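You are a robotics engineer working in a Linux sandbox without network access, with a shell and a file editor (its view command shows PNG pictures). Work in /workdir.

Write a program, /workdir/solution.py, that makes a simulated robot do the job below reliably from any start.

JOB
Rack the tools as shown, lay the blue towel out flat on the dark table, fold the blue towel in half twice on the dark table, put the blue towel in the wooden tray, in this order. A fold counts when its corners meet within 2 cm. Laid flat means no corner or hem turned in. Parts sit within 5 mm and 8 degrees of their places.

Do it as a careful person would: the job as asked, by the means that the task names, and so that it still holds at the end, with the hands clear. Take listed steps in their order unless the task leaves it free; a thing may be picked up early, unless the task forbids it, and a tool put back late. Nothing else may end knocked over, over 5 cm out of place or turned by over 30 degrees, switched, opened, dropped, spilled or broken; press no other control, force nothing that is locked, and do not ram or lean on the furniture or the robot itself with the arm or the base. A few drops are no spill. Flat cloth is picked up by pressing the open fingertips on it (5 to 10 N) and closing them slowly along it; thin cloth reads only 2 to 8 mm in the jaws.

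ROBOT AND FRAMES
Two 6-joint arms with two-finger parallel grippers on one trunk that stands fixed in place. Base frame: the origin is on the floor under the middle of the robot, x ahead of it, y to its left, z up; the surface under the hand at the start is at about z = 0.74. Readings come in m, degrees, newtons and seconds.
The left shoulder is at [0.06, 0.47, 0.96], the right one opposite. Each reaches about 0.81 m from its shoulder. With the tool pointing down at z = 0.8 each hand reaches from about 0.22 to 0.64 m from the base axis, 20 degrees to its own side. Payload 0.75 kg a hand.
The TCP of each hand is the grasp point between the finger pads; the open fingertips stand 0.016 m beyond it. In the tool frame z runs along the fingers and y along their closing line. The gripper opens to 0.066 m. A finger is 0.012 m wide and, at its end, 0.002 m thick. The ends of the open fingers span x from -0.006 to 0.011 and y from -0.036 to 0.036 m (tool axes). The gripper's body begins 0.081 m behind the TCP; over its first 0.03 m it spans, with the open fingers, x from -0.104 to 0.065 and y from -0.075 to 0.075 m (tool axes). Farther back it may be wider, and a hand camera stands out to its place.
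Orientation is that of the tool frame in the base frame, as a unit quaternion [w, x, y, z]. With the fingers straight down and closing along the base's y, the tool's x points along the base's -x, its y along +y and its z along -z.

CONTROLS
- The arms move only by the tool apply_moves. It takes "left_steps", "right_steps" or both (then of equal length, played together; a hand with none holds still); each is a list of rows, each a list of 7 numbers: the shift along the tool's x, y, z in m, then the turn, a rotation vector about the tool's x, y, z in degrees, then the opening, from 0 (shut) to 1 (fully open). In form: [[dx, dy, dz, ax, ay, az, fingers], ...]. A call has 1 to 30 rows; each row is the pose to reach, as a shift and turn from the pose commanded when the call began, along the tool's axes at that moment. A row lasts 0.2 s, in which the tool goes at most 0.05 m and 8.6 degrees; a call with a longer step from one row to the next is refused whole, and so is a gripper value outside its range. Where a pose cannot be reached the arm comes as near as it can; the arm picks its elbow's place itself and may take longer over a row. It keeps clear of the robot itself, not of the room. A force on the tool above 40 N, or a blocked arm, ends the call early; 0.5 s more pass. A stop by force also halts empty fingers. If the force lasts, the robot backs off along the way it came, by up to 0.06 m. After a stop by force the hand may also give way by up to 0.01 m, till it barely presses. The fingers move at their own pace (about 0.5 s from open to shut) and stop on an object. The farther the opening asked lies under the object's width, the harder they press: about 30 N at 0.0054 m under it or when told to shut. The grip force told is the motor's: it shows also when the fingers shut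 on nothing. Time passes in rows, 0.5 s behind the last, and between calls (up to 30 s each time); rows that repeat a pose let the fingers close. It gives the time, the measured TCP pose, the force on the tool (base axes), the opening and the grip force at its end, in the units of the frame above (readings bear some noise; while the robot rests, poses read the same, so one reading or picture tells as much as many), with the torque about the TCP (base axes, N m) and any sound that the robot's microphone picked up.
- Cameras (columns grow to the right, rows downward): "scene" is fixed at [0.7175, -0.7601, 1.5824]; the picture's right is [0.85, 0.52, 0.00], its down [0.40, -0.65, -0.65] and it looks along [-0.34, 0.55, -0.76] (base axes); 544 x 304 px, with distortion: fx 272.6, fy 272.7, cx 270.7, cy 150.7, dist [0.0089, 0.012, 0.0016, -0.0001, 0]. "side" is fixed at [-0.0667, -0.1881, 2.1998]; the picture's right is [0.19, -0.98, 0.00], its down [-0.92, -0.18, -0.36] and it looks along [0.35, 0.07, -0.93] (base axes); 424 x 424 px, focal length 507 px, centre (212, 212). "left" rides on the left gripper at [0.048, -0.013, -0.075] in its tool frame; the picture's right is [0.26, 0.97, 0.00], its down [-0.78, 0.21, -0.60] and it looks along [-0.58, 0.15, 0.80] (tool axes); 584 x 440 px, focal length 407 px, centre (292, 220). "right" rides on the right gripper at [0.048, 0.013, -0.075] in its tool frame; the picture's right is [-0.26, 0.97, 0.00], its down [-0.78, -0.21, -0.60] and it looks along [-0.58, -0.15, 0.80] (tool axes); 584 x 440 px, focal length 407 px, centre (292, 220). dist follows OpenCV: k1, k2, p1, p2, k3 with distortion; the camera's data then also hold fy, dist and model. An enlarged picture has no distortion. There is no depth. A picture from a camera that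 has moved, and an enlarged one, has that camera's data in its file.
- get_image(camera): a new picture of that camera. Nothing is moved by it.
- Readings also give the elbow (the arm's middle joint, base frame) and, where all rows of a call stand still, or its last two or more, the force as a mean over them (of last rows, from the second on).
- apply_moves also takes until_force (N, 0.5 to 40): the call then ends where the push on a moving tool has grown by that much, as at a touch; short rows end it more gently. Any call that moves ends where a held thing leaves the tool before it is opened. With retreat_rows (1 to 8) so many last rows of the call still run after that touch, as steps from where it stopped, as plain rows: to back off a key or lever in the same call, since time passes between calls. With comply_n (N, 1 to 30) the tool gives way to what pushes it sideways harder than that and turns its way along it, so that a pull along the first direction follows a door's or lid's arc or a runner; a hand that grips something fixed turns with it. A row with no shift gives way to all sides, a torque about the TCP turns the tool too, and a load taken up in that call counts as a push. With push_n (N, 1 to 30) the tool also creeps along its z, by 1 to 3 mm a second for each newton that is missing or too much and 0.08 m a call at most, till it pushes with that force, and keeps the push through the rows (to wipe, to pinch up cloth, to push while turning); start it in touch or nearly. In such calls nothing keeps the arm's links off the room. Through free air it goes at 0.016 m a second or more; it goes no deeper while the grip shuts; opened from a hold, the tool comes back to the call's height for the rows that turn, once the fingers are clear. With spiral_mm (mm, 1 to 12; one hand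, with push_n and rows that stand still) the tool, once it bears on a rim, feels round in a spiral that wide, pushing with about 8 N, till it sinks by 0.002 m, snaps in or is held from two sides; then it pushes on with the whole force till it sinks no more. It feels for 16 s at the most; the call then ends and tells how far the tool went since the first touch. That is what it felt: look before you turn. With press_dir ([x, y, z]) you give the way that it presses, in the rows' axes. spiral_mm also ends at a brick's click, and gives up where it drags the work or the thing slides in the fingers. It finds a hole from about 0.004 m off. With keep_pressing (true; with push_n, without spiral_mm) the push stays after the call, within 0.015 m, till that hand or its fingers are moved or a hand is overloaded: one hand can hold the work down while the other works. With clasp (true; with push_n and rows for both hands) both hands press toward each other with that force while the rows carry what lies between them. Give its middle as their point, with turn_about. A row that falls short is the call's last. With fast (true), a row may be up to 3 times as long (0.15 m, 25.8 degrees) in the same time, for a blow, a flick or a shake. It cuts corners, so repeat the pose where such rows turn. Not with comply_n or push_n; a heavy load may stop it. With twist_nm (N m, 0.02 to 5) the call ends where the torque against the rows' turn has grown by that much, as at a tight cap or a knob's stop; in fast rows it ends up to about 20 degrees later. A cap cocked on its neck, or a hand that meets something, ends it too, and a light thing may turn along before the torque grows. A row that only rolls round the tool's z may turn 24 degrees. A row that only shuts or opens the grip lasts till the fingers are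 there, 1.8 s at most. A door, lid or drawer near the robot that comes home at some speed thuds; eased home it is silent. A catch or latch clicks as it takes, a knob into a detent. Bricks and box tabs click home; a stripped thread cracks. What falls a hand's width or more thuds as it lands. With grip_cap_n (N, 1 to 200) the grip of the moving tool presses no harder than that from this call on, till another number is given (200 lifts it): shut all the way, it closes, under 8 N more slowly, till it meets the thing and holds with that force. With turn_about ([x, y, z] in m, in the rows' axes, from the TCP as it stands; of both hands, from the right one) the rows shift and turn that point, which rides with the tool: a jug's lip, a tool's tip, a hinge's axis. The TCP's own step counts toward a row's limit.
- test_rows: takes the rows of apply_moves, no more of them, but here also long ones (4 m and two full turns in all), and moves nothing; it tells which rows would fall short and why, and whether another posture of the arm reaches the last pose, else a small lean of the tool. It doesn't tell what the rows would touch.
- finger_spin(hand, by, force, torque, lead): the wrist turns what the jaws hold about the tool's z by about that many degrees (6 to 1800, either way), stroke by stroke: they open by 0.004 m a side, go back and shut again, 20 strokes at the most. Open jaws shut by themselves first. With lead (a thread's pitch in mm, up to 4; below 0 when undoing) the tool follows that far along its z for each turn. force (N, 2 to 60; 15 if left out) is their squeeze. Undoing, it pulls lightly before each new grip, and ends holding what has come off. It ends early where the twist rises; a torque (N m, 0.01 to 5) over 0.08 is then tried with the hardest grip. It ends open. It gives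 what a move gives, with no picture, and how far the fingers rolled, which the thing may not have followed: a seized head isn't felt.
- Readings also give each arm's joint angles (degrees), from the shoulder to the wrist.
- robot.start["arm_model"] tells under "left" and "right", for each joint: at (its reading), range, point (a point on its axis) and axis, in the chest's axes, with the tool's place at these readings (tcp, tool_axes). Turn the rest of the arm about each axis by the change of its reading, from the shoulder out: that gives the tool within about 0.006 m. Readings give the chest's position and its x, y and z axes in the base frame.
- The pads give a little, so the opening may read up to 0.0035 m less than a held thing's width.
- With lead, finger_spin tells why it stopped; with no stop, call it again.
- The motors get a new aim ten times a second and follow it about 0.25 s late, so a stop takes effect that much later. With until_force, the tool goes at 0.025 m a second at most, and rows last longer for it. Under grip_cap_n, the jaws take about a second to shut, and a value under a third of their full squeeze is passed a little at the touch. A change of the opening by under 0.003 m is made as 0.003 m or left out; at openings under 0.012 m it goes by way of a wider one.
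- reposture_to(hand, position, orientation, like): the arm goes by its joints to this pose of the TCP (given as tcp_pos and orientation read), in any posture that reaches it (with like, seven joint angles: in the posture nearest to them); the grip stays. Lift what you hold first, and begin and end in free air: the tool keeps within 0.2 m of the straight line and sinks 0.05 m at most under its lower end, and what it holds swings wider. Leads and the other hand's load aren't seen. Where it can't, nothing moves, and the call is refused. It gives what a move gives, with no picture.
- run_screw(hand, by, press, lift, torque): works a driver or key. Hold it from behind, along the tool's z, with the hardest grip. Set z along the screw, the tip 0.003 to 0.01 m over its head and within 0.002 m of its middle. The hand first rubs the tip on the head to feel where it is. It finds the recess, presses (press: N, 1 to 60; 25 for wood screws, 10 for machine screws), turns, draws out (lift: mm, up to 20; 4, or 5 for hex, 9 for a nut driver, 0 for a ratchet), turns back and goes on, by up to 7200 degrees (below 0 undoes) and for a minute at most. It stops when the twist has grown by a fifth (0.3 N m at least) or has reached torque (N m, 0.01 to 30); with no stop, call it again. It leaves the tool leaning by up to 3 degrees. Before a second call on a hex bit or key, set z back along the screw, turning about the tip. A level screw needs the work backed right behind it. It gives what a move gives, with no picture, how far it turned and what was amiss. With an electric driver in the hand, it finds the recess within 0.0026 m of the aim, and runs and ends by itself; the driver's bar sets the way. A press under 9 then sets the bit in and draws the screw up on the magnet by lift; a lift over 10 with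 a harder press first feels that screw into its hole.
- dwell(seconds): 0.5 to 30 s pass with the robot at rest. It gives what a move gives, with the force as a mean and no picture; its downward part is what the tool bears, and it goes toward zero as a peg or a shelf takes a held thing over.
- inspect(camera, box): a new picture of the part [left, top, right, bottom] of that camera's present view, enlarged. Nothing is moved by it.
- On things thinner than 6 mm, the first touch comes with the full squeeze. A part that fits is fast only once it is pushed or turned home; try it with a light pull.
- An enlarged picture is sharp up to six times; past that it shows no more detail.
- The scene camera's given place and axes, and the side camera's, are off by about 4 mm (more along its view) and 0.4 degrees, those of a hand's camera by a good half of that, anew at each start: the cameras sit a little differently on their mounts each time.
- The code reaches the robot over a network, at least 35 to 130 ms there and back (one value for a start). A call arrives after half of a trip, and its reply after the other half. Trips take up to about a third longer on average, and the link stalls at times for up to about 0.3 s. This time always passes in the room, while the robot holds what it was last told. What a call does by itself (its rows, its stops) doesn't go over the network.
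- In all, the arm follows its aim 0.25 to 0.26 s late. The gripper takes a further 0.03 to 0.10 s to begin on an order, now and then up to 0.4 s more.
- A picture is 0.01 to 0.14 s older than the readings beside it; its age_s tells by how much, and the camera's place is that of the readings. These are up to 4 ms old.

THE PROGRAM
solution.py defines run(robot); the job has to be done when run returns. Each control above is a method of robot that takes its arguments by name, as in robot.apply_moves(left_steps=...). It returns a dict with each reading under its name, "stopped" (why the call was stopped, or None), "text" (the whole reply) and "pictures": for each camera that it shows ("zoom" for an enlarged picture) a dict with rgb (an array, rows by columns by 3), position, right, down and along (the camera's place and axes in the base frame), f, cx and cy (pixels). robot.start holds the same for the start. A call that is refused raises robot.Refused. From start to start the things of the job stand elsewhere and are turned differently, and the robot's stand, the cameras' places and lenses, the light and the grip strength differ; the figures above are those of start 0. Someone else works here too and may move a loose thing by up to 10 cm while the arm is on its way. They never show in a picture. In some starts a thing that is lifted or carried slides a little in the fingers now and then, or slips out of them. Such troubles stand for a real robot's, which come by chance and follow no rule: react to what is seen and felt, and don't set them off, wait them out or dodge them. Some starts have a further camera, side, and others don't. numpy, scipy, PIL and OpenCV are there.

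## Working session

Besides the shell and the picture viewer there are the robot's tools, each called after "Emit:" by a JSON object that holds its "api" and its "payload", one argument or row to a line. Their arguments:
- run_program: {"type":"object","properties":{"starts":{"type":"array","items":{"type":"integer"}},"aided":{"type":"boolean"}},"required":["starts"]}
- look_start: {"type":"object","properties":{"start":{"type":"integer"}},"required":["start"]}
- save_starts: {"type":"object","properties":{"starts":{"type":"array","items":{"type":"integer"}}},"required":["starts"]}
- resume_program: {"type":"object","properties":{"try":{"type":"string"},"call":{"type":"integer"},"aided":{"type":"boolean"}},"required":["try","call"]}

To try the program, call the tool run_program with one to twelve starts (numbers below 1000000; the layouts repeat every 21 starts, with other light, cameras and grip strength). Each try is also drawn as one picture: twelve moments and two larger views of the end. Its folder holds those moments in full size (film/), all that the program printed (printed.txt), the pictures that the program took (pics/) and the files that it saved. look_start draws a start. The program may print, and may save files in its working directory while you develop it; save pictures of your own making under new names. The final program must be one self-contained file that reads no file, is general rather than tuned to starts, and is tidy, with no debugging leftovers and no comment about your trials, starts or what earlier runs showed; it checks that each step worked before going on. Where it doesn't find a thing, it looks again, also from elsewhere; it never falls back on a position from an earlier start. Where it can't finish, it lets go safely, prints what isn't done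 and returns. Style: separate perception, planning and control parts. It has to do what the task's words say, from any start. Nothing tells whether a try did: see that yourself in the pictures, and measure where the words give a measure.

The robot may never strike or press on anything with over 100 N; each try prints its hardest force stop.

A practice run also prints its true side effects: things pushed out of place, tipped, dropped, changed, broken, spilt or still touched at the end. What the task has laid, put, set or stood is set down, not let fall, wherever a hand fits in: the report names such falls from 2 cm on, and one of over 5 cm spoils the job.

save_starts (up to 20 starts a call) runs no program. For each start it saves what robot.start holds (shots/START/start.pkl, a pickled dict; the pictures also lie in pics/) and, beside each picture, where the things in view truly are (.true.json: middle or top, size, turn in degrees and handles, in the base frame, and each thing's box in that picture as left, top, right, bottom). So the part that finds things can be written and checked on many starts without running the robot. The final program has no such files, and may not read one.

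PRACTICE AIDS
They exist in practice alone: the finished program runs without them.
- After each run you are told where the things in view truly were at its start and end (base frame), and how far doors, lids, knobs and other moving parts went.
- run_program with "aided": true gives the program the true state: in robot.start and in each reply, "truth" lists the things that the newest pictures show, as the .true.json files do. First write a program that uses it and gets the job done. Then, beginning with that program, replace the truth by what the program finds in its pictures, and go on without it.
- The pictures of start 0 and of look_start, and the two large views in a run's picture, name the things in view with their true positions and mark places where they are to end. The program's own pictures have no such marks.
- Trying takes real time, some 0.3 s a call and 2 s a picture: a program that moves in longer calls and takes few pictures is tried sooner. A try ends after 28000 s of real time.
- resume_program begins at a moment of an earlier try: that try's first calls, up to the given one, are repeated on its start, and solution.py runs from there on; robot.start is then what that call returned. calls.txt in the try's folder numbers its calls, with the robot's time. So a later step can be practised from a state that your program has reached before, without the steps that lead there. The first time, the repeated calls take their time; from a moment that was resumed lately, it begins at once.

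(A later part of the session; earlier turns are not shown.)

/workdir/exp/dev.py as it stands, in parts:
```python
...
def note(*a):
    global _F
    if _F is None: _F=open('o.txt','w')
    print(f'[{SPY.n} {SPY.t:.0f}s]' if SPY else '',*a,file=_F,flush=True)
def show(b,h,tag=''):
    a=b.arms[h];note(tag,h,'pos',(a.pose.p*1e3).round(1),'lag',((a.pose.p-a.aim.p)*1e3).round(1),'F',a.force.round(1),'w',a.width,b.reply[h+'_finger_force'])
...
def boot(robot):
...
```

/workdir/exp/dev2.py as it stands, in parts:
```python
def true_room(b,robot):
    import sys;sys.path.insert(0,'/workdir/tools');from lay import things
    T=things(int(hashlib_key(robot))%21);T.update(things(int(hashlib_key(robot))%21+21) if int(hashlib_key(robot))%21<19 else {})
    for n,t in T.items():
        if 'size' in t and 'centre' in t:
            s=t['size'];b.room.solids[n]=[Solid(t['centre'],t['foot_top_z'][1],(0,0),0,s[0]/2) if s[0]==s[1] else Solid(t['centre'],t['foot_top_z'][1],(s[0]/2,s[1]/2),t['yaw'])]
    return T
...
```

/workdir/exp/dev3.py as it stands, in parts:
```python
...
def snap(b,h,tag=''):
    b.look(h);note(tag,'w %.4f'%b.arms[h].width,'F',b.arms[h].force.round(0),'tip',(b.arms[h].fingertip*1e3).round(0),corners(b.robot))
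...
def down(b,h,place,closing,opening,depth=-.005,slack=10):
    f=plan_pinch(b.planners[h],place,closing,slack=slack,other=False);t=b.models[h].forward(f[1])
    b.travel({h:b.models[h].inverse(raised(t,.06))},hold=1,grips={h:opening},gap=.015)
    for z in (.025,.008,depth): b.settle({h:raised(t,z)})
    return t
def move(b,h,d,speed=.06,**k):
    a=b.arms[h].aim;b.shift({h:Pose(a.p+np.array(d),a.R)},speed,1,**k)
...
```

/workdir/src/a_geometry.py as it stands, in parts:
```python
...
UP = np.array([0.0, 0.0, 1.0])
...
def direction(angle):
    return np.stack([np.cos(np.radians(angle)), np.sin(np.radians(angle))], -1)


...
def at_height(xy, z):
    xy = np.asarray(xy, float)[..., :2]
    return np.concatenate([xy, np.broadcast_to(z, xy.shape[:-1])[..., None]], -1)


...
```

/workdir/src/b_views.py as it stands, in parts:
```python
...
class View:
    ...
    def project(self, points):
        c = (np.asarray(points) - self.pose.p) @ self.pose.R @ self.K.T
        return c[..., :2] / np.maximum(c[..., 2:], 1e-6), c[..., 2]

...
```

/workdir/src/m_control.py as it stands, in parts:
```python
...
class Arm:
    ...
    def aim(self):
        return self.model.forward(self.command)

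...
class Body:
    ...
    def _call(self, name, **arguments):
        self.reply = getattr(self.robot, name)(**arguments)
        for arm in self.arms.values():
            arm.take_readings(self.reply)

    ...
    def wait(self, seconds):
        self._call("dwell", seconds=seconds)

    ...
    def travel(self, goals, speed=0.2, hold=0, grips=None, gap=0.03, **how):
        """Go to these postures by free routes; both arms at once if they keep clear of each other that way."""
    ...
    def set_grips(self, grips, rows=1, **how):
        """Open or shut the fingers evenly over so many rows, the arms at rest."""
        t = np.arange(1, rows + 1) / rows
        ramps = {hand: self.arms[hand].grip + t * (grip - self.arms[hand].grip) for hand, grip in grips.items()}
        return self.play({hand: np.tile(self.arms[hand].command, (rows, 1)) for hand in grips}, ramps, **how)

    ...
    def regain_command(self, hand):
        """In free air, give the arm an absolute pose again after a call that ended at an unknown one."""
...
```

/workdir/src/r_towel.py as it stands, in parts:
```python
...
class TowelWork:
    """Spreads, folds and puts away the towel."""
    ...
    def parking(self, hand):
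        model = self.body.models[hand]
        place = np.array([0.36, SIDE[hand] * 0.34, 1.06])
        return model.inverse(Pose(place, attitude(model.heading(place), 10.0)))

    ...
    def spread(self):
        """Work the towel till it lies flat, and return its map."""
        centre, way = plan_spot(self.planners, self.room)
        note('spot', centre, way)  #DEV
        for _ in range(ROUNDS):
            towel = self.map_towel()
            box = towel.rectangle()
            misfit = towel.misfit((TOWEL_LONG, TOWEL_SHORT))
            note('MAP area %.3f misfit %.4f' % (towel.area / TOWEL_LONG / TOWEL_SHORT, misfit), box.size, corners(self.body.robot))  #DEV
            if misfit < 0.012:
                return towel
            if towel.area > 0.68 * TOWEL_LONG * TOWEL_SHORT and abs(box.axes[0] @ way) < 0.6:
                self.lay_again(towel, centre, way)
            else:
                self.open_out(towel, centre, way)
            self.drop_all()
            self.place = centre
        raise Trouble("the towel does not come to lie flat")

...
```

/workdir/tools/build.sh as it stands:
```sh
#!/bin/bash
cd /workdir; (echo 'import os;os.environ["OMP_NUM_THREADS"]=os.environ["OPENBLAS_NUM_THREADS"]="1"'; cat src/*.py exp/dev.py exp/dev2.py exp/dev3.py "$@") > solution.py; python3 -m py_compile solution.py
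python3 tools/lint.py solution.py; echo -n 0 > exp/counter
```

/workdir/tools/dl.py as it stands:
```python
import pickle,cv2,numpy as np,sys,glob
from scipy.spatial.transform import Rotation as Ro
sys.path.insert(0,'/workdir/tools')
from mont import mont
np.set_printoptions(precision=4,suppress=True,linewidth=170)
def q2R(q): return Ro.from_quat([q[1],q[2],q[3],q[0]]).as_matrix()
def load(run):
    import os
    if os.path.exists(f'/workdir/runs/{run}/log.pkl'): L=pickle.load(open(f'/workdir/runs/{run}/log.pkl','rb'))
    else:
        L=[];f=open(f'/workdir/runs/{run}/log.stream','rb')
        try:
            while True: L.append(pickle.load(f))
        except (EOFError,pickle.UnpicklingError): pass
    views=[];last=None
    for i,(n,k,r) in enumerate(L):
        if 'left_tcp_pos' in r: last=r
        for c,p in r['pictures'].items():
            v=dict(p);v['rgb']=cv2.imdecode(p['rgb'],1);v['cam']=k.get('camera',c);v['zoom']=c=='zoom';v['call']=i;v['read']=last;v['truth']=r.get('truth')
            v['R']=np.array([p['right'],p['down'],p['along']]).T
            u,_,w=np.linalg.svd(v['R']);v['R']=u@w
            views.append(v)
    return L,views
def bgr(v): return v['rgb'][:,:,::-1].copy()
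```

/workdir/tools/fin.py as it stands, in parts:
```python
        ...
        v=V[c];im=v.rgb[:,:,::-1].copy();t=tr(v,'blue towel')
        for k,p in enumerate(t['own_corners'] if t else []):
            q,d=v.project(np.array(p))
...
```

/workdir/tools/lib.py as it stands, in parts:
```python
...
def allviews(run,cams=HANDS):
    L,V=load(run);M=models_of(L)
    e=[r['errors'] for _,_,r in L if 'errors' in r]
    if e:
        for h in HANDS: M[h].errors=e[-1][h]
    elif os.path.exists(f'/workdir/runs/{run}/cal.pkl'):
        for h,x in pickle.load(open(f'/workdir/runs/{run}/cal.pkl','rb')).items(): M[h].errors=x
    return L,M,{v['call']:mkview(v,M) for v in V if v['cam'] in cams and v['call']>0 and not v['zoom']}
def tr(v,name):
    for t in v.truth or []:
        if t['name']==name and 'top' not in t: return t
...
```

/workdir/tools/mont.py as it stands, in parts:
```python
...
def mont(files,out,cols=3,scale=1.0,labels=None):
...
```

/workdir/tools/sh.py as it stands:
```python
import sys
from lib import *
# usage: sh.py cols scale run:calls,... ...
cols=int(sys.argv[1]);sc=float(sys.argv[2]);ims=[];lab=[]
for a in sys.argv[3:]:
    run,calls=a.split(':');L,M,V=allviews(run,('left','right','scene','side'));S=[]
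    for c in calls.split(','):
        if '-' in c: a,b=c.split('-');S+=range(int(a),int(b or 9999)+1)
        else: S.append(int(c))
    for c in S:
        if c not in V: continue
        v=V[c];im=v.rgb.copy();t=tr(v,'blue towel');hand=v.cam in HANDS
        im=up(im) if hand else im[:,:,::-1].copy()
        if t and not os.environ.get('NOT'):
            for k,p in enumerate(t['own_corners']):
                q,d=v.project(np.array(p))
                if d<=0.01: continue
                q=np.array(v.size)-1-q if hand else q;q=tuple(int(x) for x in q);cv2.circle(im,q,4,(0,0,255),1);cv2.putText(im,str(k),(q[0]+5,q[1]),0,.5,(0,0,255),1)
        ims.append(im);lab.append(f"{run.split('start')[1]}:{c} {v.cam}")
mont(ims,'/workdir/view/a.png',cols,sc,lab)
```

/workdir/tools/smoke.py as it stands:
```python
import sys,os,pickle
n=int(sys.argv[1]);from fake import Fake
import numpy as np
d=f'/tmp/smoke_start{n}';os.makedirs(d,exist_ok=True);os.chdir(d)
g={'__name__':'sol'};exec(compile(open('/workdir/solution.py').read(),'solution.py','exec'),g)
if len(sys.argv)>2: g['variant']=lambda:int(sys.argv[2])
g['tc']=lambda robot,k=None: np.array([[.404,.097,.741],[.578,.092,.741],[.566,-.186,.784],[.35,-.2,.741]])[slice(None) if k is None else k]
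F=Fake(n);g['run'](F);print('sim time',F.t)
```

Emit:
{"api": "run_program", "payload": {
  "starts": [5,14,26,35],
  "aided": true
}}

```text
start 5: the program ran to its end; ended at 292 s after 135 calls; force stops 0; side effects: none; picture: runs/014_start5/film.png
truly, at the start (base frame, m): tool stand middle [0.597, 0.318, 0.766], turned -91.0 degrees; small shaker middle [0.485, 0.576, 0.789], turned 4.0 degrees; copper jigger middle [0.478, 0.213, 0.776], turned 84.0 degrees; walnut muddler middle [0.361, 0.4, 0.816], turned -65.0 degrees; short bar spoon middle [0.304, 0.413, 0.757], turned -87.0 degrees; strainer top middle [0.469, 0.411, 0.764], turned 60.0 degrees; shaker cap middle [0.407, 0.491, 0.751], turned 174.0 degrees; blue towel middle [0.644, -0.284, 0.76], its own corners [[0.679, -0.314, 0.741], [0.74, -0.245, 0.741], [0.662, -0.233, 0.786], [0.547, -0.405, 0.742]], 23% lying open; dark table top [0.63, 0.0, 0.74], turned -90.0 degrees; wooden tray top [0.386, -0.382, 0.746], turned -87.0 degrees; spoon rest middle [0.304, 0.418, 0.748], turned -87.0 degrees
truly, at the end (base frame, m): tool stand middle [0.597, 0.318, 0.766], turned -91.0 degrees; small shaker middle [0.485, 0.576, 0.789], turned 4.0 degrees; copper jigger middle [0.478, 0.213, 0.776], turned 84.0 degrees; walnut muddler middle [0.361, 0.4, 0.816], turned -65.0 degrees; short bar spoon middle [0.304, 0.413, 0.757], turned -87.0 degrees; strainer top middle [0.469, 0.411, 0.764], turned 60.0 degrees; shaker cap middle [0.407, 0.491, 0.751], turned 174.0 degrees; blue towel middle [0.453, -0.126, 0.748], its own corners [[0.296, -0.016, 0.741], [0.441, -0.013, 0.75], [0.636, -0.259, 0.749], [0.515, -0.019, 0.754]], 48% lying open; dark table top [0.63, 0.0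, 0.74], turned -90.0 degrees; wooden tray top [0.386, -0.382, 0.746], turned -87.0 degrees; wooden tray middle [0.386, -0.382, 0.755], turned -87.0 degrees
Traceback (most recent call last):
  File "solution.py", line 1391, in run
    try: main(SPY)
         ~~~~^^^^^
  File "solution.py", line 1441, in main
    m=W.spread();centre,way=plan_spot(b.planners,b.room)
  File "solution.py", line 1323, in spread
    raise Trouble("the towel does not come to lie flat")
<run_path>.Trouble: the towel does not come to lie flat

wall 759 cpu 4

start 14: the program ran to its end; ended at 315 s after 145 calls; force stops 0; side effects: none; picture: runs/014_start14/film.png
truly, at the start (base frame, m): tool stand middle [0.61, 0.401, 0.766], turned 94.0 degrees; small shaker middle [0.394, 0.551, 0.789], turned 128.0 degrees; copper jigger middle [0.36, 0.415, 0.776], turned -30.0 degrees; walnut muddler middle [0.629, 0.554, 0.816], turned -174.0 degrees; short bar spoon middle [0.285, 0.378, 0.757], turned -90.0 degrees; strainer top middle [0.457, 0.412, 0.764], turned -64.0 degrees; shaker cap middle [0.456, 0.268, 0.751], turned 134.0 degrees; blue towel middle [0.626, -0.235, 0.76], its own corners [[0.631, -0.317, 0.744], [0.729, -0.297, 0.741], [0.647, -0.231, 0.798], [0.505, -0.257, 0.741]], 23% lying open; dark table top [0.63, 0.1, 0.74], turned -90.0 degrees; wooden tray top [0.372, -0.237, 0.746], turned -88.0 degrees; wooden tray middle [0.372, -0.237, 0.755], turned -88.0 degrees; spoon rest middle [0.285, 0.382, 0.748], turned -90.0 degrees
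truly, at the end (base frame, m): tool stand middle [0.61, 0.401, 0.766], turned 94.0 degrees; small shaker middle [0.394, 0.551, 0.789], turned 128.0 degrees; copper jigger middle [0.36, 0.415, 0.776], turned -30.0 degrees; walnut muddler middle [0.629, 0.554, 0.816], turned -174.0 degrees; short bar spoon middle [0.285, 0.378, 0.757], turned -90.0 degrees; strainer top middle [0.457, 0.412, 0.764], turned -64.0 degrees; shaker cap middle [0.456, 0.268, 0.751], turned 134.0 degrees; blue towel middle [0.51, -0.018, 0.751], its own corners [[0.367, 0.136, 0.741], [0.41, 0.025, 0.741], [0.625, -0.178, 0.741], [0.479, -0.046, 0.752]], 38% lying open; dark table top [0.63, 0.1, 0.74], turned -90.0 degrees; wooden tray top [0.372, -0.237, 0.746], turned -88.0 degrees; wooden tray middle [0.372, -0.237, 0.755], turned -88.0 degrees; spoon rest middle [0.285, 0.382, 0.748], turned -90.0 degrees
Traceback (most recent call last):
  File "solution.py", line 1391, in run
    try: main(SPY)
         ~~~~^^^^^
  File "solution.py", line 1441, in main
    m=W.spread();centre,way=plan_spot(b.planners,b.room)
  File "solution.py", line 1323, in spread
    raise Trouble("the towel does not come to lie flat")
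<run_path>.Trouble: the towel does not come to lie flat

wall 747 cpu 4

start 26: the program ran to its end; ended at 681 s after 307 calls; force stops 0; side effects: none; picture: runs/014_start26/film.png
truly, at the start (base frame, m): tool stand middle [0.597, 0.318, 0.766], turned -91.0 degrees; small shaker middle [0.485, 0.576, 0.789], turned 4.0 degrees; copper jigger middle [0.478, 0.213, 0.776], turned 84.0 degrees; walnut muddler middle [0.361, 0.4, 0.816], turned -65.0 degrees; short bar spoon middle [0.304, 0.413, 0.757], turned -87.0 degrees; strainer top middle [0.469, 0.411, 0.764], turned 60.0 degrees; shaker cap middle [0.407, 0.491, 0.751], turned 174.0 degrees; blue towel middle [0.644, -0.284, 0.76], its own corners [[0.679, -0.314, 0.741], [0.74, -0.245, 0.741], [0.662, -0.233, 0.786], [0.547, -0.405, 0.742]], 23% lying open; dark table top [0.63, 0.0, 0.74], turned -90.0 degrees; wooden tray top [0.386, -0.382, 0.746], turned -87.0 degrees; wooden tray middle [0.386, -0.382, 0.755], turned -87.0 degrees; spoon rest middle [0.304, 0.418, 0.748], turned -87.0 degrees
truly, at the end (base frame, m): tool stand middle [0.597, 0.318, 0.766], turned -91.0 degrees; small shaker middle [0.485, 0.576, 0.789], turned 4.0 degrees; copper jigger middle [0.478, 0.213, 0.776], turned 84.0 degrees; walnut muddler middle [0.361, 0.4, 0.816], turned -65.0 degrees; short bar spoon middle [0.304, 0.413, 0.757], turned -87.0 degrees; strainer top middle [0.469, 0.411, 0.764], turned 60.0 degrees; shaker cap middle [0.407, 0.491, 0.751], turned 174.0 degrees; blue towel middle [0.482, -0.116, 0.748], its own corners [[0.332, 0.048, 0.741], [0.56, 0.034, 0.756], [0.566, -0.28, 0.741], [0.524, -0.21, 0.75]], 58% lying open; dark table top [0.63, 0.0, 0.74],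 turned -90.0 degrees; wooden tray top [0.386, -0.382, 0.746], turned -87.0 degrees; wooden tray middle [0.386, -0.382, 0.755], turned -87.0 degrees; spoon rest middle [0.304, 0.418, 0.748], turned -87.0 degrees
Traceback (most recent call last):
  File "solution.py", line 1391, in run
    try: main(SPY)
         ~~~~^^^^^
  File "solution.py", line 1441, in main
    m=W.spread();centre,way=plan_spot(b.planners,b.room)
  File "solution.py", line 1323, in spread
    raise Trouble("the towel does not come to lie flat")
<run_path>.Trouble: the towel does not come to lie flat

wall 1896 cpu 12

start 35: the program ran to its end; ended at 579 s after 268 calls; force stops 0; side effects: none; picture: runs/014_start35/film.png
truly, at the start (base frame, m): tool stand middle [0.61, 0.401, 0.766], turned 94.0 degrees; small shaker middle [0.394, 0.551, 0.789], turned 128.0 degrees; copper jigger middle [0.361, 0.415, 0.776], turned -30.0 degrees; walnut muddler middle [0.629, 0.554, 0.816], turned -174.0 degrees; short bar spoon middle [0.285, 0.377, 0.757], turned -90.0 degrees; strainer top middle [0.457, 0.412, 0.764], turned -64.0 degrees; shaker cap middle [0.456, 0.268, 0.751], turned 134.0 degrees; blue towel middle [0.626, -0.236, 0.76], its own corners [[0.63, -0.317, 0.744], [0.729, -0.297, 0.741], [0.647, -0.232, 0.798], [0.505, -0.258, 0.741]], 23% lying open; dark table top [0.63, 0.1, 0.74], turned -90.0 degrees; wooden tray top [0.372, -0.237, 0.746], turned -88.0 degrees; wooden tray middle [0.372, -0.237, 0.755], turned -88.0 degrees; spoon rest middle [0.285, 0.382, 0.748], turned -90.0 degrees
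truly, at the end (base frame, m): tool stand middle [0.61, 0.401, 0.766], turned 94.0 degrees; small shaker middle [0.394, 0.551, 0.789], turned 128.0 degrees; copper jigger middle [0.361, 0.415, 0.776], turned -30.0 degrees; walnut muddler middle [0.629, 0.554, 0.816], turned -174.0 degrees; short bar spoon middle [0.285, 0.377, 0.757], turned -90.0 degrees; strainer top middle [0.457, 0.412, 0.764], turned -64.0 degrees; shaker cap middle [0.456, 0.268, 0.751], turned 134.0 degrees; blue towel middle [0.525, 0.077, 0.746], its own corners [[0.573, 0.28, 0.741], [0.399, 0.176, 0.742], [0.519, -0.113, 0.748], [0.499, 0.048, 0.741]], 42% lying open; dark table top [0.63, 0.1, 0.74], turned -90.0 degrees; wooden tray top [0.372, -0.237, 0.746], turned -88.0 degrees; leaflet middle [0.851, 0.315, 0.873], turned -100.0 degrees; wooden tray middle [0.372, -0.237, 0.755], turned -88.0 degrees; spoon rest middle [0.285, 0.382, 0.748], turned -90.0 degrees
Traceback (most recent call last):
  File "solution.py", line 1391, in run
    try: main(SPY)
         ~~~~^^^^^
  File "solution.py", line 1441, in main
    m=W.spread();centre,way=plan_spot(b.planners,b.room)
  File "solution.py", line 1323, in spread
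    raise Trouble("the towel does not come to lie flat")
<run_path>.Trouble: the towel does not come to lie flat

wall 1684 cpu 12
```

```bash
cd /workdir; cat > tools/o.sh <<'EOF'
#!/bin/bash
for r in "$@"; do echo "== $r"; grep -v -E "pressed|matches${X:+|$X}" /workdir/runs/$r/o.txt | sed -E 's/array\(//g; s/np.float[0-9]+//g; s/ +/ /g; s/([0-9]\.[0-9]{3})[0-9]+/\1/g; s/ pos \[[^]]*\] lag \[[^]]*\]//; s/(place|inward|long_edge|flaw)=//g; s/Corner//g; s/\[ /[/g; s/[()]//g; s/0\.([0-9])/.\1/g' | cut -c1-${W:-170}; done
EOF
X="hung|edges" tools/o.sh 014_start{5,14,35}
```

```text
== 014_start5
[0 0s] spot [.445 -.03 ] [1. 0.]
[4 7s] MAP area .263 misfit .120 [.273 .139] [679 -314 741] [740 -245 741] [662 -233 786] [547 -405 742] open .23
[4 7s] lane [.38 .07] [.5 -.866]
[11 20s] pinched right F [-1.6 -.6 11.9] w .002 1.2
[30 66s] MAP area .485 misfit .120 [.377 .194] [365 -16 741] [381 30 747] [465 -69 773] [587 -287 741] open .44
[30 66s] lane [.38 .07] [.5 -.866]
[37 77s] pinched right F [-3.3 -2.8 8.8] w .003 9.5
[45 103s] flaws [.36 .78 .65 1.7 ]
[45 103s] tip [.392, .032], [.748, -.662], [.006, -1. ], 1.696 .356 [568 -214 742] [574 -114 741] [413 27 741] [433 0 741] open .3
[54 123s] pinched right F [.8 4.6 11.1] w .0 1.6
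[61 133s] MAP area .330 misfit .125 [.352 .134] [553 -206 743] [569 -109 741] [409 14 741] [431 2 741] open .31
[61 133s] lane [.38 .07] [.5 -.866]
[68 143s] pinched right F [1.5 -1.1 11.4] w .006 18.9
[75 163s] flaws [.55 1.71 2.01 2.99]
[75 163s] tip [.446, .027], [.118, -.993 ], [.834, -.551], 2.989 .325 [567 -239 741] [513 -169 742] [429 -1 752] [400 -22 741] open .33
[84 179s] pinched right F [2.9 7.6 10. ] w .003 33.1
[94 209s] flaws [2.25 .11 1.38 .37]
[94 209s] tip [.521 , .043], [-.099, -.995 ], [-.491, -.870], 2.254 .314 [513 52 758] [552 -108 741] [577 -223 756] [487 -181 741] open .28
[103 228s] pinched right F [2.9 7.2 6.8] w .0 1.5
[110 239s] MAP area .321 misfit .120 [.346 .14 ] [508 48 758] [554 -106 741] [567 -208 757] [487 -178 741] open .3
[110 239s] lane [.38 .07] [.5 -.866]
[117 250s] pinched right F [7.8 2.9 9. ] w .002 13.4
[126 274s] flaws [.96 .29 1.53 2.75]
[126 274s] tip [.299 , -.022], [.856, -.516], [.378, -.925], 2.749 .373 [296 -24 745] [442 -12 751] [634 -258 752] [514 -19 754] open .48
[132 287s] pinched left F [-3.5 2.8 6.4] w .0 1.7
[135 292s] Traceback most recent call last:
 File "solution.py", line 1391, in run
 try: mainSPY
 ~~~~^^^^^
 File "solution.py", line 1441, in main
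 m=W.spread;centre,way=plan_spotb.planners,b.room
 File "solution.py", line 1323, in spread
 raise Trouble"the towel does not come to lie flat"
<run_path>.Trouble: the towel does not come to lie flat

== 014_start14
[0 0s] spot [.455 .08 ] [.984 -.173]
[4 6s] MAP area .252 misfit .135 [.224 .153] [631 -317 744] [729 -297 741] [647 -231 798] [505 -257 741] open .23
[4 6s] lane [.33 .1 ] [.707 -.707]
[11 19s] pinched right F [-6.6 -3. 9.5] w .002 8.2
[18 39s] flaws [.24 .11 .19 .32]
[18 39s] tip [.302 , .037], [.941, -.336], [.395, -.918], .318 .379 [308 42 753] [447 -11 742] [565 -165 761] [590 -128 741] open .45
[24 49s] pinched left F [-5. 5.4 8.1] w .001 26.0
[33 65s] laid [597 239 750] [378 197 743] [506 -58 759] [380 -36 742] open .48 [[.571, .230, .749], [.510, -.105, .750]]
[37 74s] flaws [2.65 1.28 1.69 .55]
[37 74s] wing [.398 , .034], [-.991 , .133], [-.445, -.895], 2.645 [.333 .029 ] [598 239 749] [378 197 743] [523 -59 741] [379 -35 742] open .5
[37 74s] flaws [2.65 1.28 1.69 .55]
[43 83s] pinched right F [3.6 .3 8.8] w .0 2.4
[51 99s] MAP area .569 misfit .086 [.395 .215] [584 254 764] [378 197 743] [523 -59 741] [379 -34 742] open .5
[51 99s] lane [.33 .1 ] [.707 -.707]
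[58 112s] pinched right F [-5.8 -6.1 1.7] w .001 .0
[70 139s] MAP area .576 misfit .084 [.390 .213] [579 248 769] [377 192 743] [527 -66 741] [381 -39 742] open .51
[70 139s] lane [.33 .1 ] [.707 -.707]
[77 151s] pinched right F [-1.8 -1.9 1.4] w .0 .1
[87 168s] MAP area .568 misfit .086 [.386 .213] [577 248 769] [377 187 743] [531 -68 741] [385 -43 742] open .52
[87 168s] lane [.33 .1 ] [.707 -.707]
[94 180s] pinched right F [-5.3 -6.8 9.6] w .002 7.5
[102 206s] flaws [2.35 1.3 1.83 1.25]
[102 206s] tip [.408, .115], [.462, -.886], [.767, -.641], 2.352 .357 [429 7 746] [411 116 741] [461 -73 741] [611 -172 741] open .37
[111 225s] pinched right F [1.2 5.4 9.1] w .001 25.9
[119 252s] flaws [.31 .27 .4 .3 ]
[119 252s] tip [.373, .051], [.973, -.229], [.565, -.824], .396 .331 [475 -184 765] [658 -171 774] [379 51 741] [460 63 745] open .44
[128 272s] pinched right F [-5. -4.2 8.8] w .002 25.6
[136 298s] flaws [.32 .33 .27 .31]
[136 298s] tip [.361, .133], [.820, -.572], [.127, -.991], .325 .399 [368 137 741] [412 22 741] [615 -179 740] [478 -46 752] open .38
[142 310s] pinched left F [-5. 3.4 1.2] w .0 3.1
[145 315s] Traceback most recent call last:
 File "solution.py", line 1391, in run
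 try: mainSPY
 ~~~~^^^^^
 File "solution.py", line 1441, in main
 m=W.spread;centre,way=plan_spotb.planners,b.room
 File "solution.py", line 1323, in spread
 raise Trouble"the towel does not come to lie flat"
<run_path>.Trouble: the towel does not come to lie flat

== 014_start35
[21 20s] spot [.455 .08 ] [.984 -.173]
[25 32s] MAP area .250 misfit .136 [.224 .153] [630 -317 744] [729 -297 741] [647 -232 798] [505 -258 741] open .23
[25 32s] lane [.33 .1 ] [.707 -.707]
[32 44s] pinched right F [-8.4 -4.5 9.3] w .002 2.1
[39 64s] flaws [.79 .27 .49 .25]
[39 64s] tip [.329, .026], [.992, -.124], [.514, -.857], .792 .346 [372 67 741] [448 -4 741] [580 -148 761] [547 -100 741] open .4
[48 81s] pinched right F [-5.8 -5.9 9.5] w .003 2.0
[56 106s] flaws [.63 .63 .32 1.09]
[56 106s] tip [.391 , .051], [.923 , -.384], [.290, -.956], 1.086 .316 [636 -124 745] [521 -87 770] [414 66 741] [480 15 742] open .27
[65 126s] pinched right F [-4.2 -3.8 8.9] w .004 4.7
[73 152s] flaws [2.01 .06 1.52 .78]
[73 152s] tip [.411, .118], [.432, -.901], [-.014, -.999], 2.009 .355 [415 123 741] [380 -10 741] [613 -160 742] [568 14 741] open .4
[82 171s] pinched right F [2.4 8.4 7.8] w .005 2.6
[90 198s] flaws [1.72 .35 .63 .51]
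[90 198s] tip [.292, .053 ], [.943, -.331], [.984, .175], 1.720 .392 [637 -174 765] [423 -65 752] [299 64 750] [461 64 741] open .36
[96 208s] pinched left F [-3.2 3.9 10. ] w .004 4.3
[106 230s] laid [377 -87 748] [387 126 741] [414 281 765] [564 132 747] open .42 [[.396, .265, .751], [.340, -.070, .757 ]]
[110 239s] wing None [.551 -.005] [349 -109 745] [387 126 741] [413 281 765] [564 132 747] open .42
[121 263s] MAP area .456 misfit .157 [.433 .206] [349 -109 744] [387 126 741] [392 318 756] [564 132 747] open .44
[121 263s] lane [.33 .1 ] [.707 -.707]
[128 274s] pinched right F [-5.5 -6.4 9.7] w .003 19.9
[136 299s] flaws [2.49 1.61 1.33 .46]
[136 299s] tip [.339, .073], [.660, -.750], [.884, -.467], 2.494 .363 [624 -161 769] [466 -105 741] [344 77 741] [499 13 741] open .28
[142 309s] pinched left F [-3.3 4.5 1.6] w .003 3.8
[152 332s] laid [360 -69 770] [423 80 741] [433 273 772] [546 101 745] open .39 [[.394, .259, .750], [.340, -.063, .756]]
[156 340s] wing None [.55 -.011] [339 -112 741] [423 81 741] [433 273 773] [546 101 745] open .4
[170 368s] MAP area .427 misfit .122 [.416 .188] [339 -112 741] [423 81 741] [440 271 779] [546 101 745] open .4
[170 368s] lane [.33 .1 ] [.707 -.707]
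[177 381s] pinched right F [-4.5 -5.4 15. ] w .002 19.8
[187 409s] flaws [.7 .36 .68 .28]
[187 409s] tip [.323, -.029], [.982, .185], [.880, -.473], .702 .321 [649 -131 758] [527 -87 742] [332 -25 741] [505 103 747] open .38
[197 431s] pinched right F [-5.1 -6. 8.2] w .002 4.4
[205 457s] flaws [1.63 .05 .99 4. ]
[205 457s] tip [.388, .162], [.700, -.714 ], [.243, -.969], 3.997 .404 [395 157 741] [409 4 747] [634 -169 748] [482 -85 741] open .39
[211 468s] pinched left F [-5. 4.7 11.3] w .004 2.7
[212 470s] ! {'stopped': 'stopped in row 4 left hand: the held thing left the tool; the commanded pose is now the measured one', 'stopped in row 4 left hand': 'the held t
[221 490s] laid [542 25 741] [475 -108 777] [517 -105 742] [326 -57 777] open .24 [[.571, .231 , .748], [.515, -.102, .749]]
[232 510s] MAP area .254 misfit .117 [.242 .150] [543 25 741] [474 -108 777] [509 -119 751] [323 -59 771] open .24
[232 510s] lane [.33 .1 ] [.707 -.707]
[239 521s] pinched right F [8.7 5. 6.9] w .002 2.6
[246 539s] flaws [1.21 .15 1.55 2.21]
[246 539s] tip [.378, .133], [.502 , -.864], [-.073, -.997], 2.209 .391 [383 137 741] [345 -28 742] [619 -176 745] [539 -24 741] open .43
[252 549s] pinched left F [-.4 1.6 12.1] w .005 2.3
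[261 565s] laid [583 254 741] [398 177 743] [524 -110 746] [498 49 741] open .39 [[.568 , .234, .748 ], [.509, -.107, .748]]
[265 573s] wing None [.329 .032] [583 254 741] [399 176 742] [519 -113 748] [499 48 741] open .41
[268 579s] Traceback most recent call last:
 File "solution.py", line 1391, in run
 try: mainSPY
 ~~~~^^^^^
 File "solution.py", line 1441, in main
 m=W.spread;centre,way=plan_spotb.planners,b.room
 File "solution.py", line 1323, in spread
 raise Trouble"the towel does not come to lie flat"
<run_path>.Trouble: the towel does not come to lie flat
```

```bash
cd /workdir; grep -h -E "pressed" runs/014_start{5,14}/o.txt | sed -E 's/ +/ /g' | cut -c1-140;  python3 tools/sh.py 5 0.6 014_start5:6,18-24,45,48-52,94,98-100,126,128 014_start14:18,20,37,39,53-54,72-73,136,138
```

```text
[10 17s] pressed [-0.0003 0.0005 0. ] right pos [ 562.6 -394.2 758. ] lag [-0.4 4.2 6.4] F [-6.9 -1.2 11.2] w 0.0398 0.1
[36 74s] pressed [ 0.0007 0.0014 -0.0008] right pos [328.7 -52.2 757.2] lag [2.7 3.4 8.3] F [-0.7 -1.5 6.3] w 0.0395 0.0
[53 120s] pressed [0.0006 0.0008 0.0006] right pos [415.7 13.4 758.9] lag [ 3.4 2.3 11.9] F [-3.8 -6.2 10.2] w 0.04 0.3
[67 140s] pressed [0.0025 0.0017 0.0029] right pos [ 589.4 -253.7 761.1] lag [ 2.6 5.2 12.1] F [-8. -4. 13.7] w 0.04 0.0
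[83 176s] pressed [0.0017 0.0009 0.0029] right pos [447.5 -2.3 760.8] lag [ 1.8 4.7 13.9] F [-4.3 -5.2 11.3] w 0.0398 1.6
[102 226s] pressed [0.0022 0.0026 0.0028] right pos [508.1 15. 759.5] lag [ 4.3 2.1 11.4] F [-4.3 -6.2 8.8] w 0.0398 0.5
[116 247s] pressed [0.0027 0.0007 0.0038] right pos [ 592.3 -262.2 762. ] lag [ 1. 5.5 10.3] F [-5.4 -1.6 12. ] w 0.04 1.4
[131 284s] pressed [ 0.0007 -0.0024 -0.0004] left pos [324.7 -41.6 757.9] lag [ 3.6 -0.4 8. ] F [-3.3 4.6 6.7] w 0.0398 0.1
[10 16s] pressed [0.0036 0.0031 0.0043] right pos [ 633.8 -294.8 762.4] lag [ 4. 7.3 12.8] F [-0.4 0.1 8. ] w 0.04 0.1
[23 46s] pressed [ 0.0005 -0.0005 -0.0002] left pos [329.4 21. 757.8] lag [ 5. -1.7 8.2] F [-1.7 4.7 8.5] w 0.04 0.0
[42 80s] pressed [0.0015 0.0015 0.0013] right pos [369.5 38. 759.4] lag [ 4.7 2.3 12.1] F [-1. -4.8 10.1] w 0.0397 0.3
[57 109s] pressed [0.0015 0.0006 0.0024] right pos [ 517.6 -121.2 760.7] lag [ 3.3 3.7 13.4] F [-3.7 -2.7 10.6] w 0.04 0.1
[76 148s] pressed [0.0001 0.0004 0.0024] right pos [ 513.4 -121.3 760.6] lag [ 1.6 2.3 14.3] F [-5.1 -4.9 12.2] w 0.0394 0.1
[93 177s] pressed [0.0018 0.0022 0.001 ] right pos [401.4 -33.9 759. ] lag [ 3.7 3.7 12.8] F [-0.4 -1.2 9.7] w 0.0394 0.0
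[110 222s] pressed [0.0017 0.0033 0.005 ] right pos [417.9 88.9 761.7] lag [ 5.3 2.9 14.6] F [-2.7 -5.8 10.1] w 0.04 0.4
[127 269s] pressed [0.0017 0.0031 0.0029] right pos [403.2 44.2 760.7] lag [ 4.4 2.9 14. ] F [-3.7 -5.8 10.1] w 0.0397 0.1
[141 307s] pressed [ 0.001 -0.0006 -0.0007] left pos [388.6 118.3 757.3] lag [ 4.2 -0.8 9.2] F [-3.2 3.4 16.3] w 0.0406 1.3
```

View /workdir/view/a.png

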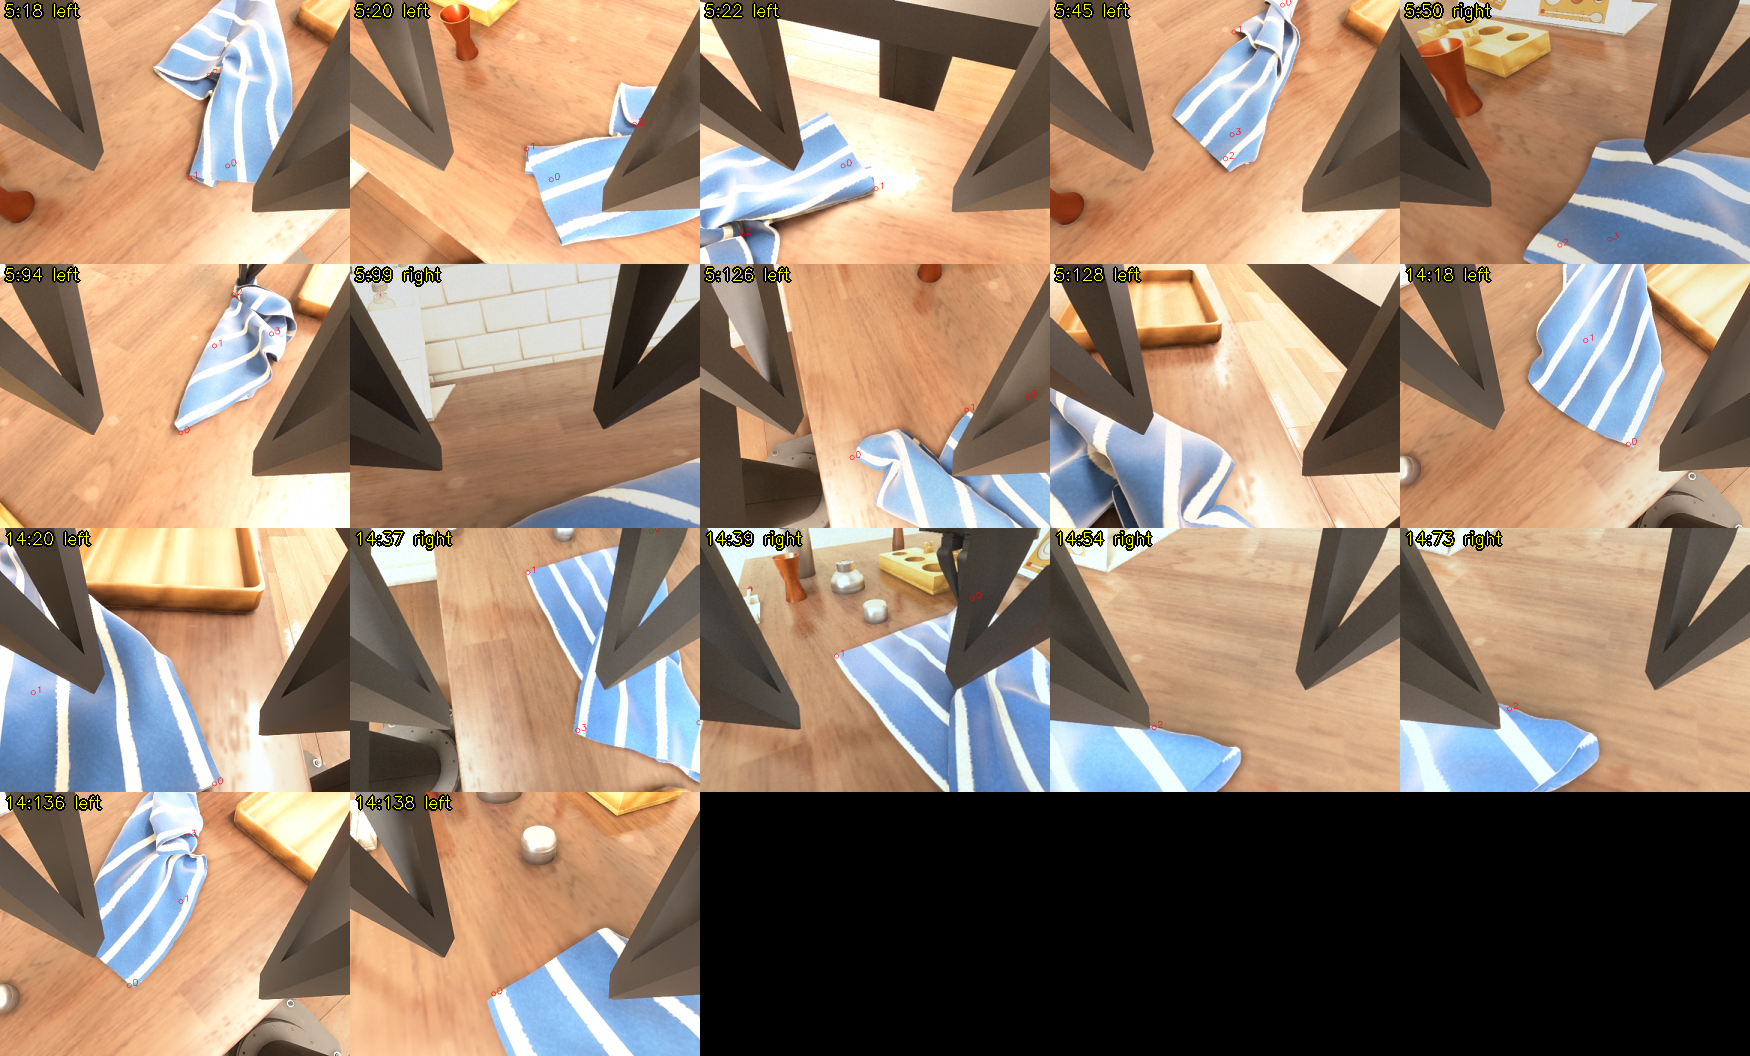

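```bash
cd /workdir; tools/o.sh 014_start{14,35,26} | grep -E "==|hung|laid|wing|MAP"; cat > tools/sc.py <<'EOF'
import sys
from lib import *
# crops of the fixed cameras round the towel: sc.py cols scale run[:calls]
cols=int(sys.argv[1]);sc=float(sys.argv[2]);ims=[];lab=[]
for a in sys.argv[3:]:
    run,_,calls=a.partition(':');L,M,V=allviews(run,('scene','side'));S=[]
    for c in (calls or '0-').split(','):
        if '-' in c: a,b=c.split('-');S+=range(int(a),int(b or 9999)+1)
        else: S.append(int(c))
    for c in S:
        if c not in V: continue
        v=V[c];t=tr(v,'blue towel')
        if not t: continue
        q,_=v.project(np.array(t['centre']));A=np.array([[sc,0,65*sc-q[0]*sc],[0,sc,65*sc-q[1]*sc]]);im=cv2.warpAffine(v.rgb[:,:,::-1],A,(int(130*sc),)*2,flags=cv2.INTER_CUBIC)
        for k,p in enumerate(t['own_corners']):
            q=tuple(int(x) for x in A@[*v.project(np.array(p))[0],1]);cv2.putText(im,str(k),q,0,.4,(0,0,255),1)
        ims.append(im);lab.append(f"{run.split('start')[1]}:{c}")
mont(ims,'/workdir/view/a.png',cols,1,lab)
EOF
python3 tools/sc.py 6 2.3 014_start14 014_start35 014_start26
```

```text
== 014_start14
[4 6s] MAP area .252 misfit .135 [.224 .153] [631 -317 744] [729 -297 741] [647 -231 798] [505 -257 741] open .23
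[28 57s] hung [343 284 999] [322 187 785] [252 -11 993] [252 -23 856] open .21 [[.317, .277, .998], [.256, -.06 , 1.003]]
[33 65s] laid [597 239 750] [378 197 743] [506 -58 759] [380 -36 742] open .48 [[.571, .230, .749], [.510, -.105, .750]]
[37 74s] wing [.398 , .034], [-.991 , .133], [-.445, -.895], 2.645 [.333 .029 ] [598 239 749] [378 197 743] [523 -59 741] [379 -35 742] open .5
[51 99s] MAP area .569 misfit .086 [.395 .215] [584 254 764] [378 197 743] [523 -59 741] [379 -34 742] open .5
[70 139s] MAP area .576 misfit .084 [.390 .213] [579 248 769] [377 192 743] [527 -66 741] [381 -39 742] open .51
[87 168s] MAP area .568 misfit .086 [.386 .213] [577 248 769] [377 187 743] [531 -68 741] [385 -43 742] open .52
== 014_start35
[25 32s] MAP area .250 misfit .136 [.224 .153] [630 -317 744] [729 -297 741] [647 -232 798] [505 -258 741] open .23
[101 222s] hung [627 -116 997] [600 91 944] [673 241 1004] [623 107 787] open .24 [[.651, .219, 1.001], [.591 , -.119, 1.003]]
[106 230s] laid [377 -87 748] [387 126 741] [414 281 765] [564 132 747] open .42 [[.396, .265, .751], [.340, -.070, .757 ]]
[110 239s] wing None [.551 -.005] [349 -109 745] [387 126 741] [413 281 765] [564 132 747] open .42
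[121 263s] MAP area .456 misfit .157 [.433 .206] [349 -109 744] [387 126 741] [392 318 756] [564 132 747] open .44
[147 324s] hung [605 -121 1020] [609 53 914] [682 225 1015] [644 103 813] open .21 [[.649, .210, 1.002], [.593, -.112, 1.003]]
[152 332s] laid [360 -69 770] [423 80 741] [433 273 772] [546 101 745] open .39 [[.394, .259, .750], [.340, -.063, .756]]
[156 340s] wing None [.55 -.011] [339 -112 741] [423 81 741] [433 273 773] [546 101 745] open .4
[170 368s] MAP area .427 misfit .122 [.416 .188] [339 -112 741] [423 81 741] [440 271 779] [546 101 745] open .4
[216 482s] hung [515 20 741] [443 -136 764] [268 -69 976] [262 -94 759] open .24 [[.316, .277, .999], [.257, -.062, 1.001 ]]
[221 490s] laid [542 25 741] [475 -108 777] [517 -105 742] [326 -57 777] open .24 [[.571, .231 , .748], [.515, -.102, .749]]
[232 510s] MAP area .254 misfit .117 [.242 .150] [543 25 741] [474 -108 777] [509 -119 751] [323 -59 771] open .24
[256 557s] hung [330 295 985] [279 205 814] [270 -64 990] [347 80 878] open .22 [[.315, .278, .993], [.255, -.061, .994]]
[261 565s] laid [583 254 741] [398 177 743] [524 -110 746] [498 49 741] open .39 [[.568 , .234, .748 ], [.509, -.107, .748]]
[265 573s] wing None [.329 .032] [583 254 741] [399 176 742] [519 -113 748] [499 48 741] open .41
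== 014_start26
[25 32s] MAP area .262 misfit .120 [.274 .139] [679 -314 741] [740 -245 741] [662 -233 786] [547 -405 742] open .23
[49 82s] hung [579 97 837] [640 112 1005] [697 -111 798] [611 -200 998] open .33 [[.611, .141, 1.000], [.613, -.202, 1.001]]
[54 89s] laid [464 101 741] [395 203 746] [587 -114 741] [353 -201 752] open .67 [[.355, .144, .749], [.357, -.201, .753]]
[58 96s] wing [.585, -.120], [-.926, .376], [-.420, .907], .424 [.555 -.095] [463 101 741] [394 203 746] [586 -115 741] [338 -220 741] open .69
[68 114s] hung [281 173 875] [264 124 958] [364 175 741] [304 -30 741] open .28 [[.256, .113, 1.020], [.255 , -.174, 1.024]]
[73 122s] laid [474 144 741] [499 110 742] [398 179 741] [326 -23 741] open .33 [[.536, .111, .749], [.540, -.174, .748 ]]
[84 140s] MAP area .380 misfit .089 [.285 .170] [474 144 741] [499 110 741] [398 178 741] [326 -23 741] open .34
[166 335s] MAP area .409 misfit .098 [.347 .161] [436 -214 745] [576 -306 770] [414 -75 741] [477 -2 741] open .36
[247 538s] MAP area .456 misfit .111 [.378 .148] [414 65 741] [433 5 748] [577 -223 764] [465 -190 741] open .4
```

View /workdir/view/a.png

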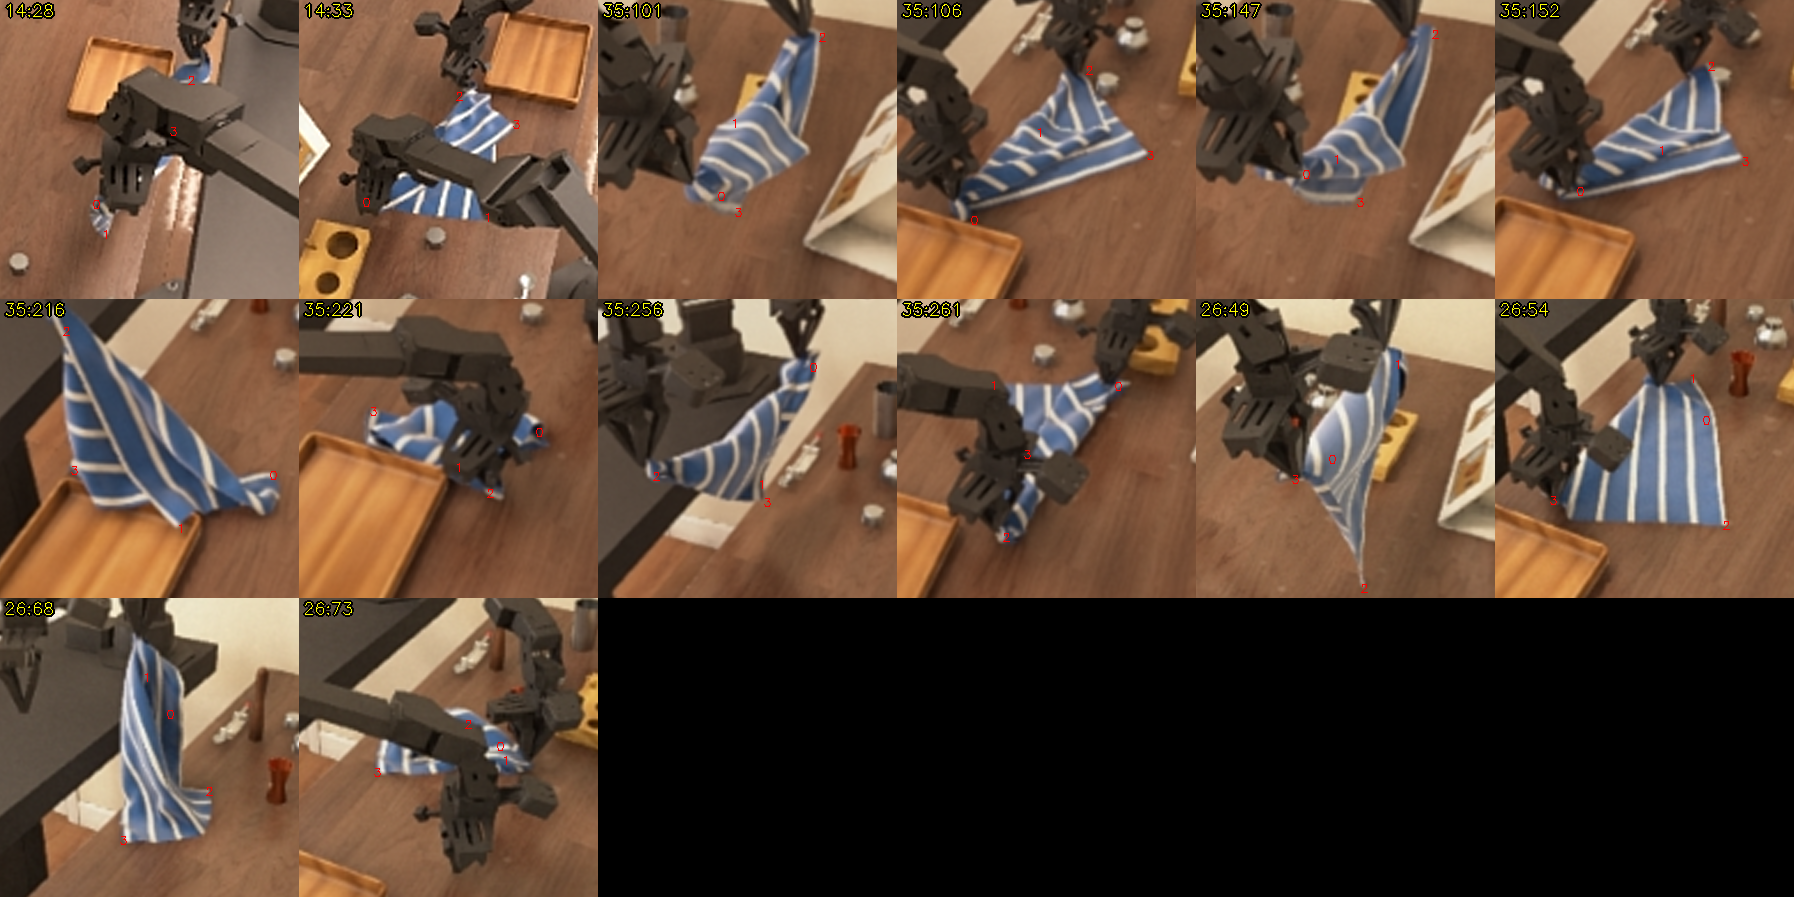

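```bash
cd /workdir; cat > exp/cl6.py <<'EOF'
def main(robot):
    b,_=boot(robot);T=true_room(b,robot);W=TowelWork(b,np.array(T['blue towel']['centre'][:2]))
    b.travel({'left':W.parking('left')})
    h='right';a=b.arms[h]
    for place,closing,force,follow in [((.42,-.17),45,8,0),((.45,-.08),80,8,.02),((.50,-.12),0,5,0)]:
        t=down(b,h,np.array(place),closing,.04,depth=.002);show(b,h,'near');cmd=a.command
        rows=a.rows(np.tile(cmd,(5,1)),np.full(5,.04))
        b._call('apply_moves',right_steps=rows,push_n=force,press_dir=(a.aim.R.T@-UP).tolist());note(b.reply['text'][:600]);show(b,h,'pushed')
        g=np.append(np.linspace(.04,0,9)[1:],[0]*3);d=a.aim.R.T@at_height(direction(closing)*follow,0.)
        rows=[[*(d*(1-x/.04)),0,0,.5*(i%2),x/.066] for i,x in enumerate(g)]
        b._call('apply_moves',right_steps=rows,push_n=force,press_dir=(a.aim.R.T@-UP).tolist());a.grip=0;show(b,h,'shut')
        b.wait(.5);show(b,h,'wait')
        move(b,h,[0,0,.04]);move(b,h,[0,0,-.015]);show(b,h,'up');snap(b,h)
        b.set_grips({h:.04});move(b,h,[0,0,.04]);a.command_known=False;b.regain_command(h);show(b,h,'regained')
EOF
sed -i 's/f=plan_pinch(b.planners\[h\],place,closing,slack=slack,other=False);t=b.models\[h\].forward(f\[1\])/f=plan_pinch(b.planners[h],place,direction(closing),slack=slack,centred=True,other=False);t=b.models[h].forward(f[1].posture)/' exp/dev3.py; sed -i 's/range(ROUNDS)/range(8)/' src/r_towel.py
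tools/build.sh exp/cl6.py; python3 tools/smoke.py 5
```

```text
wall 0 cpu 0
sim time 50.40000000000002
```

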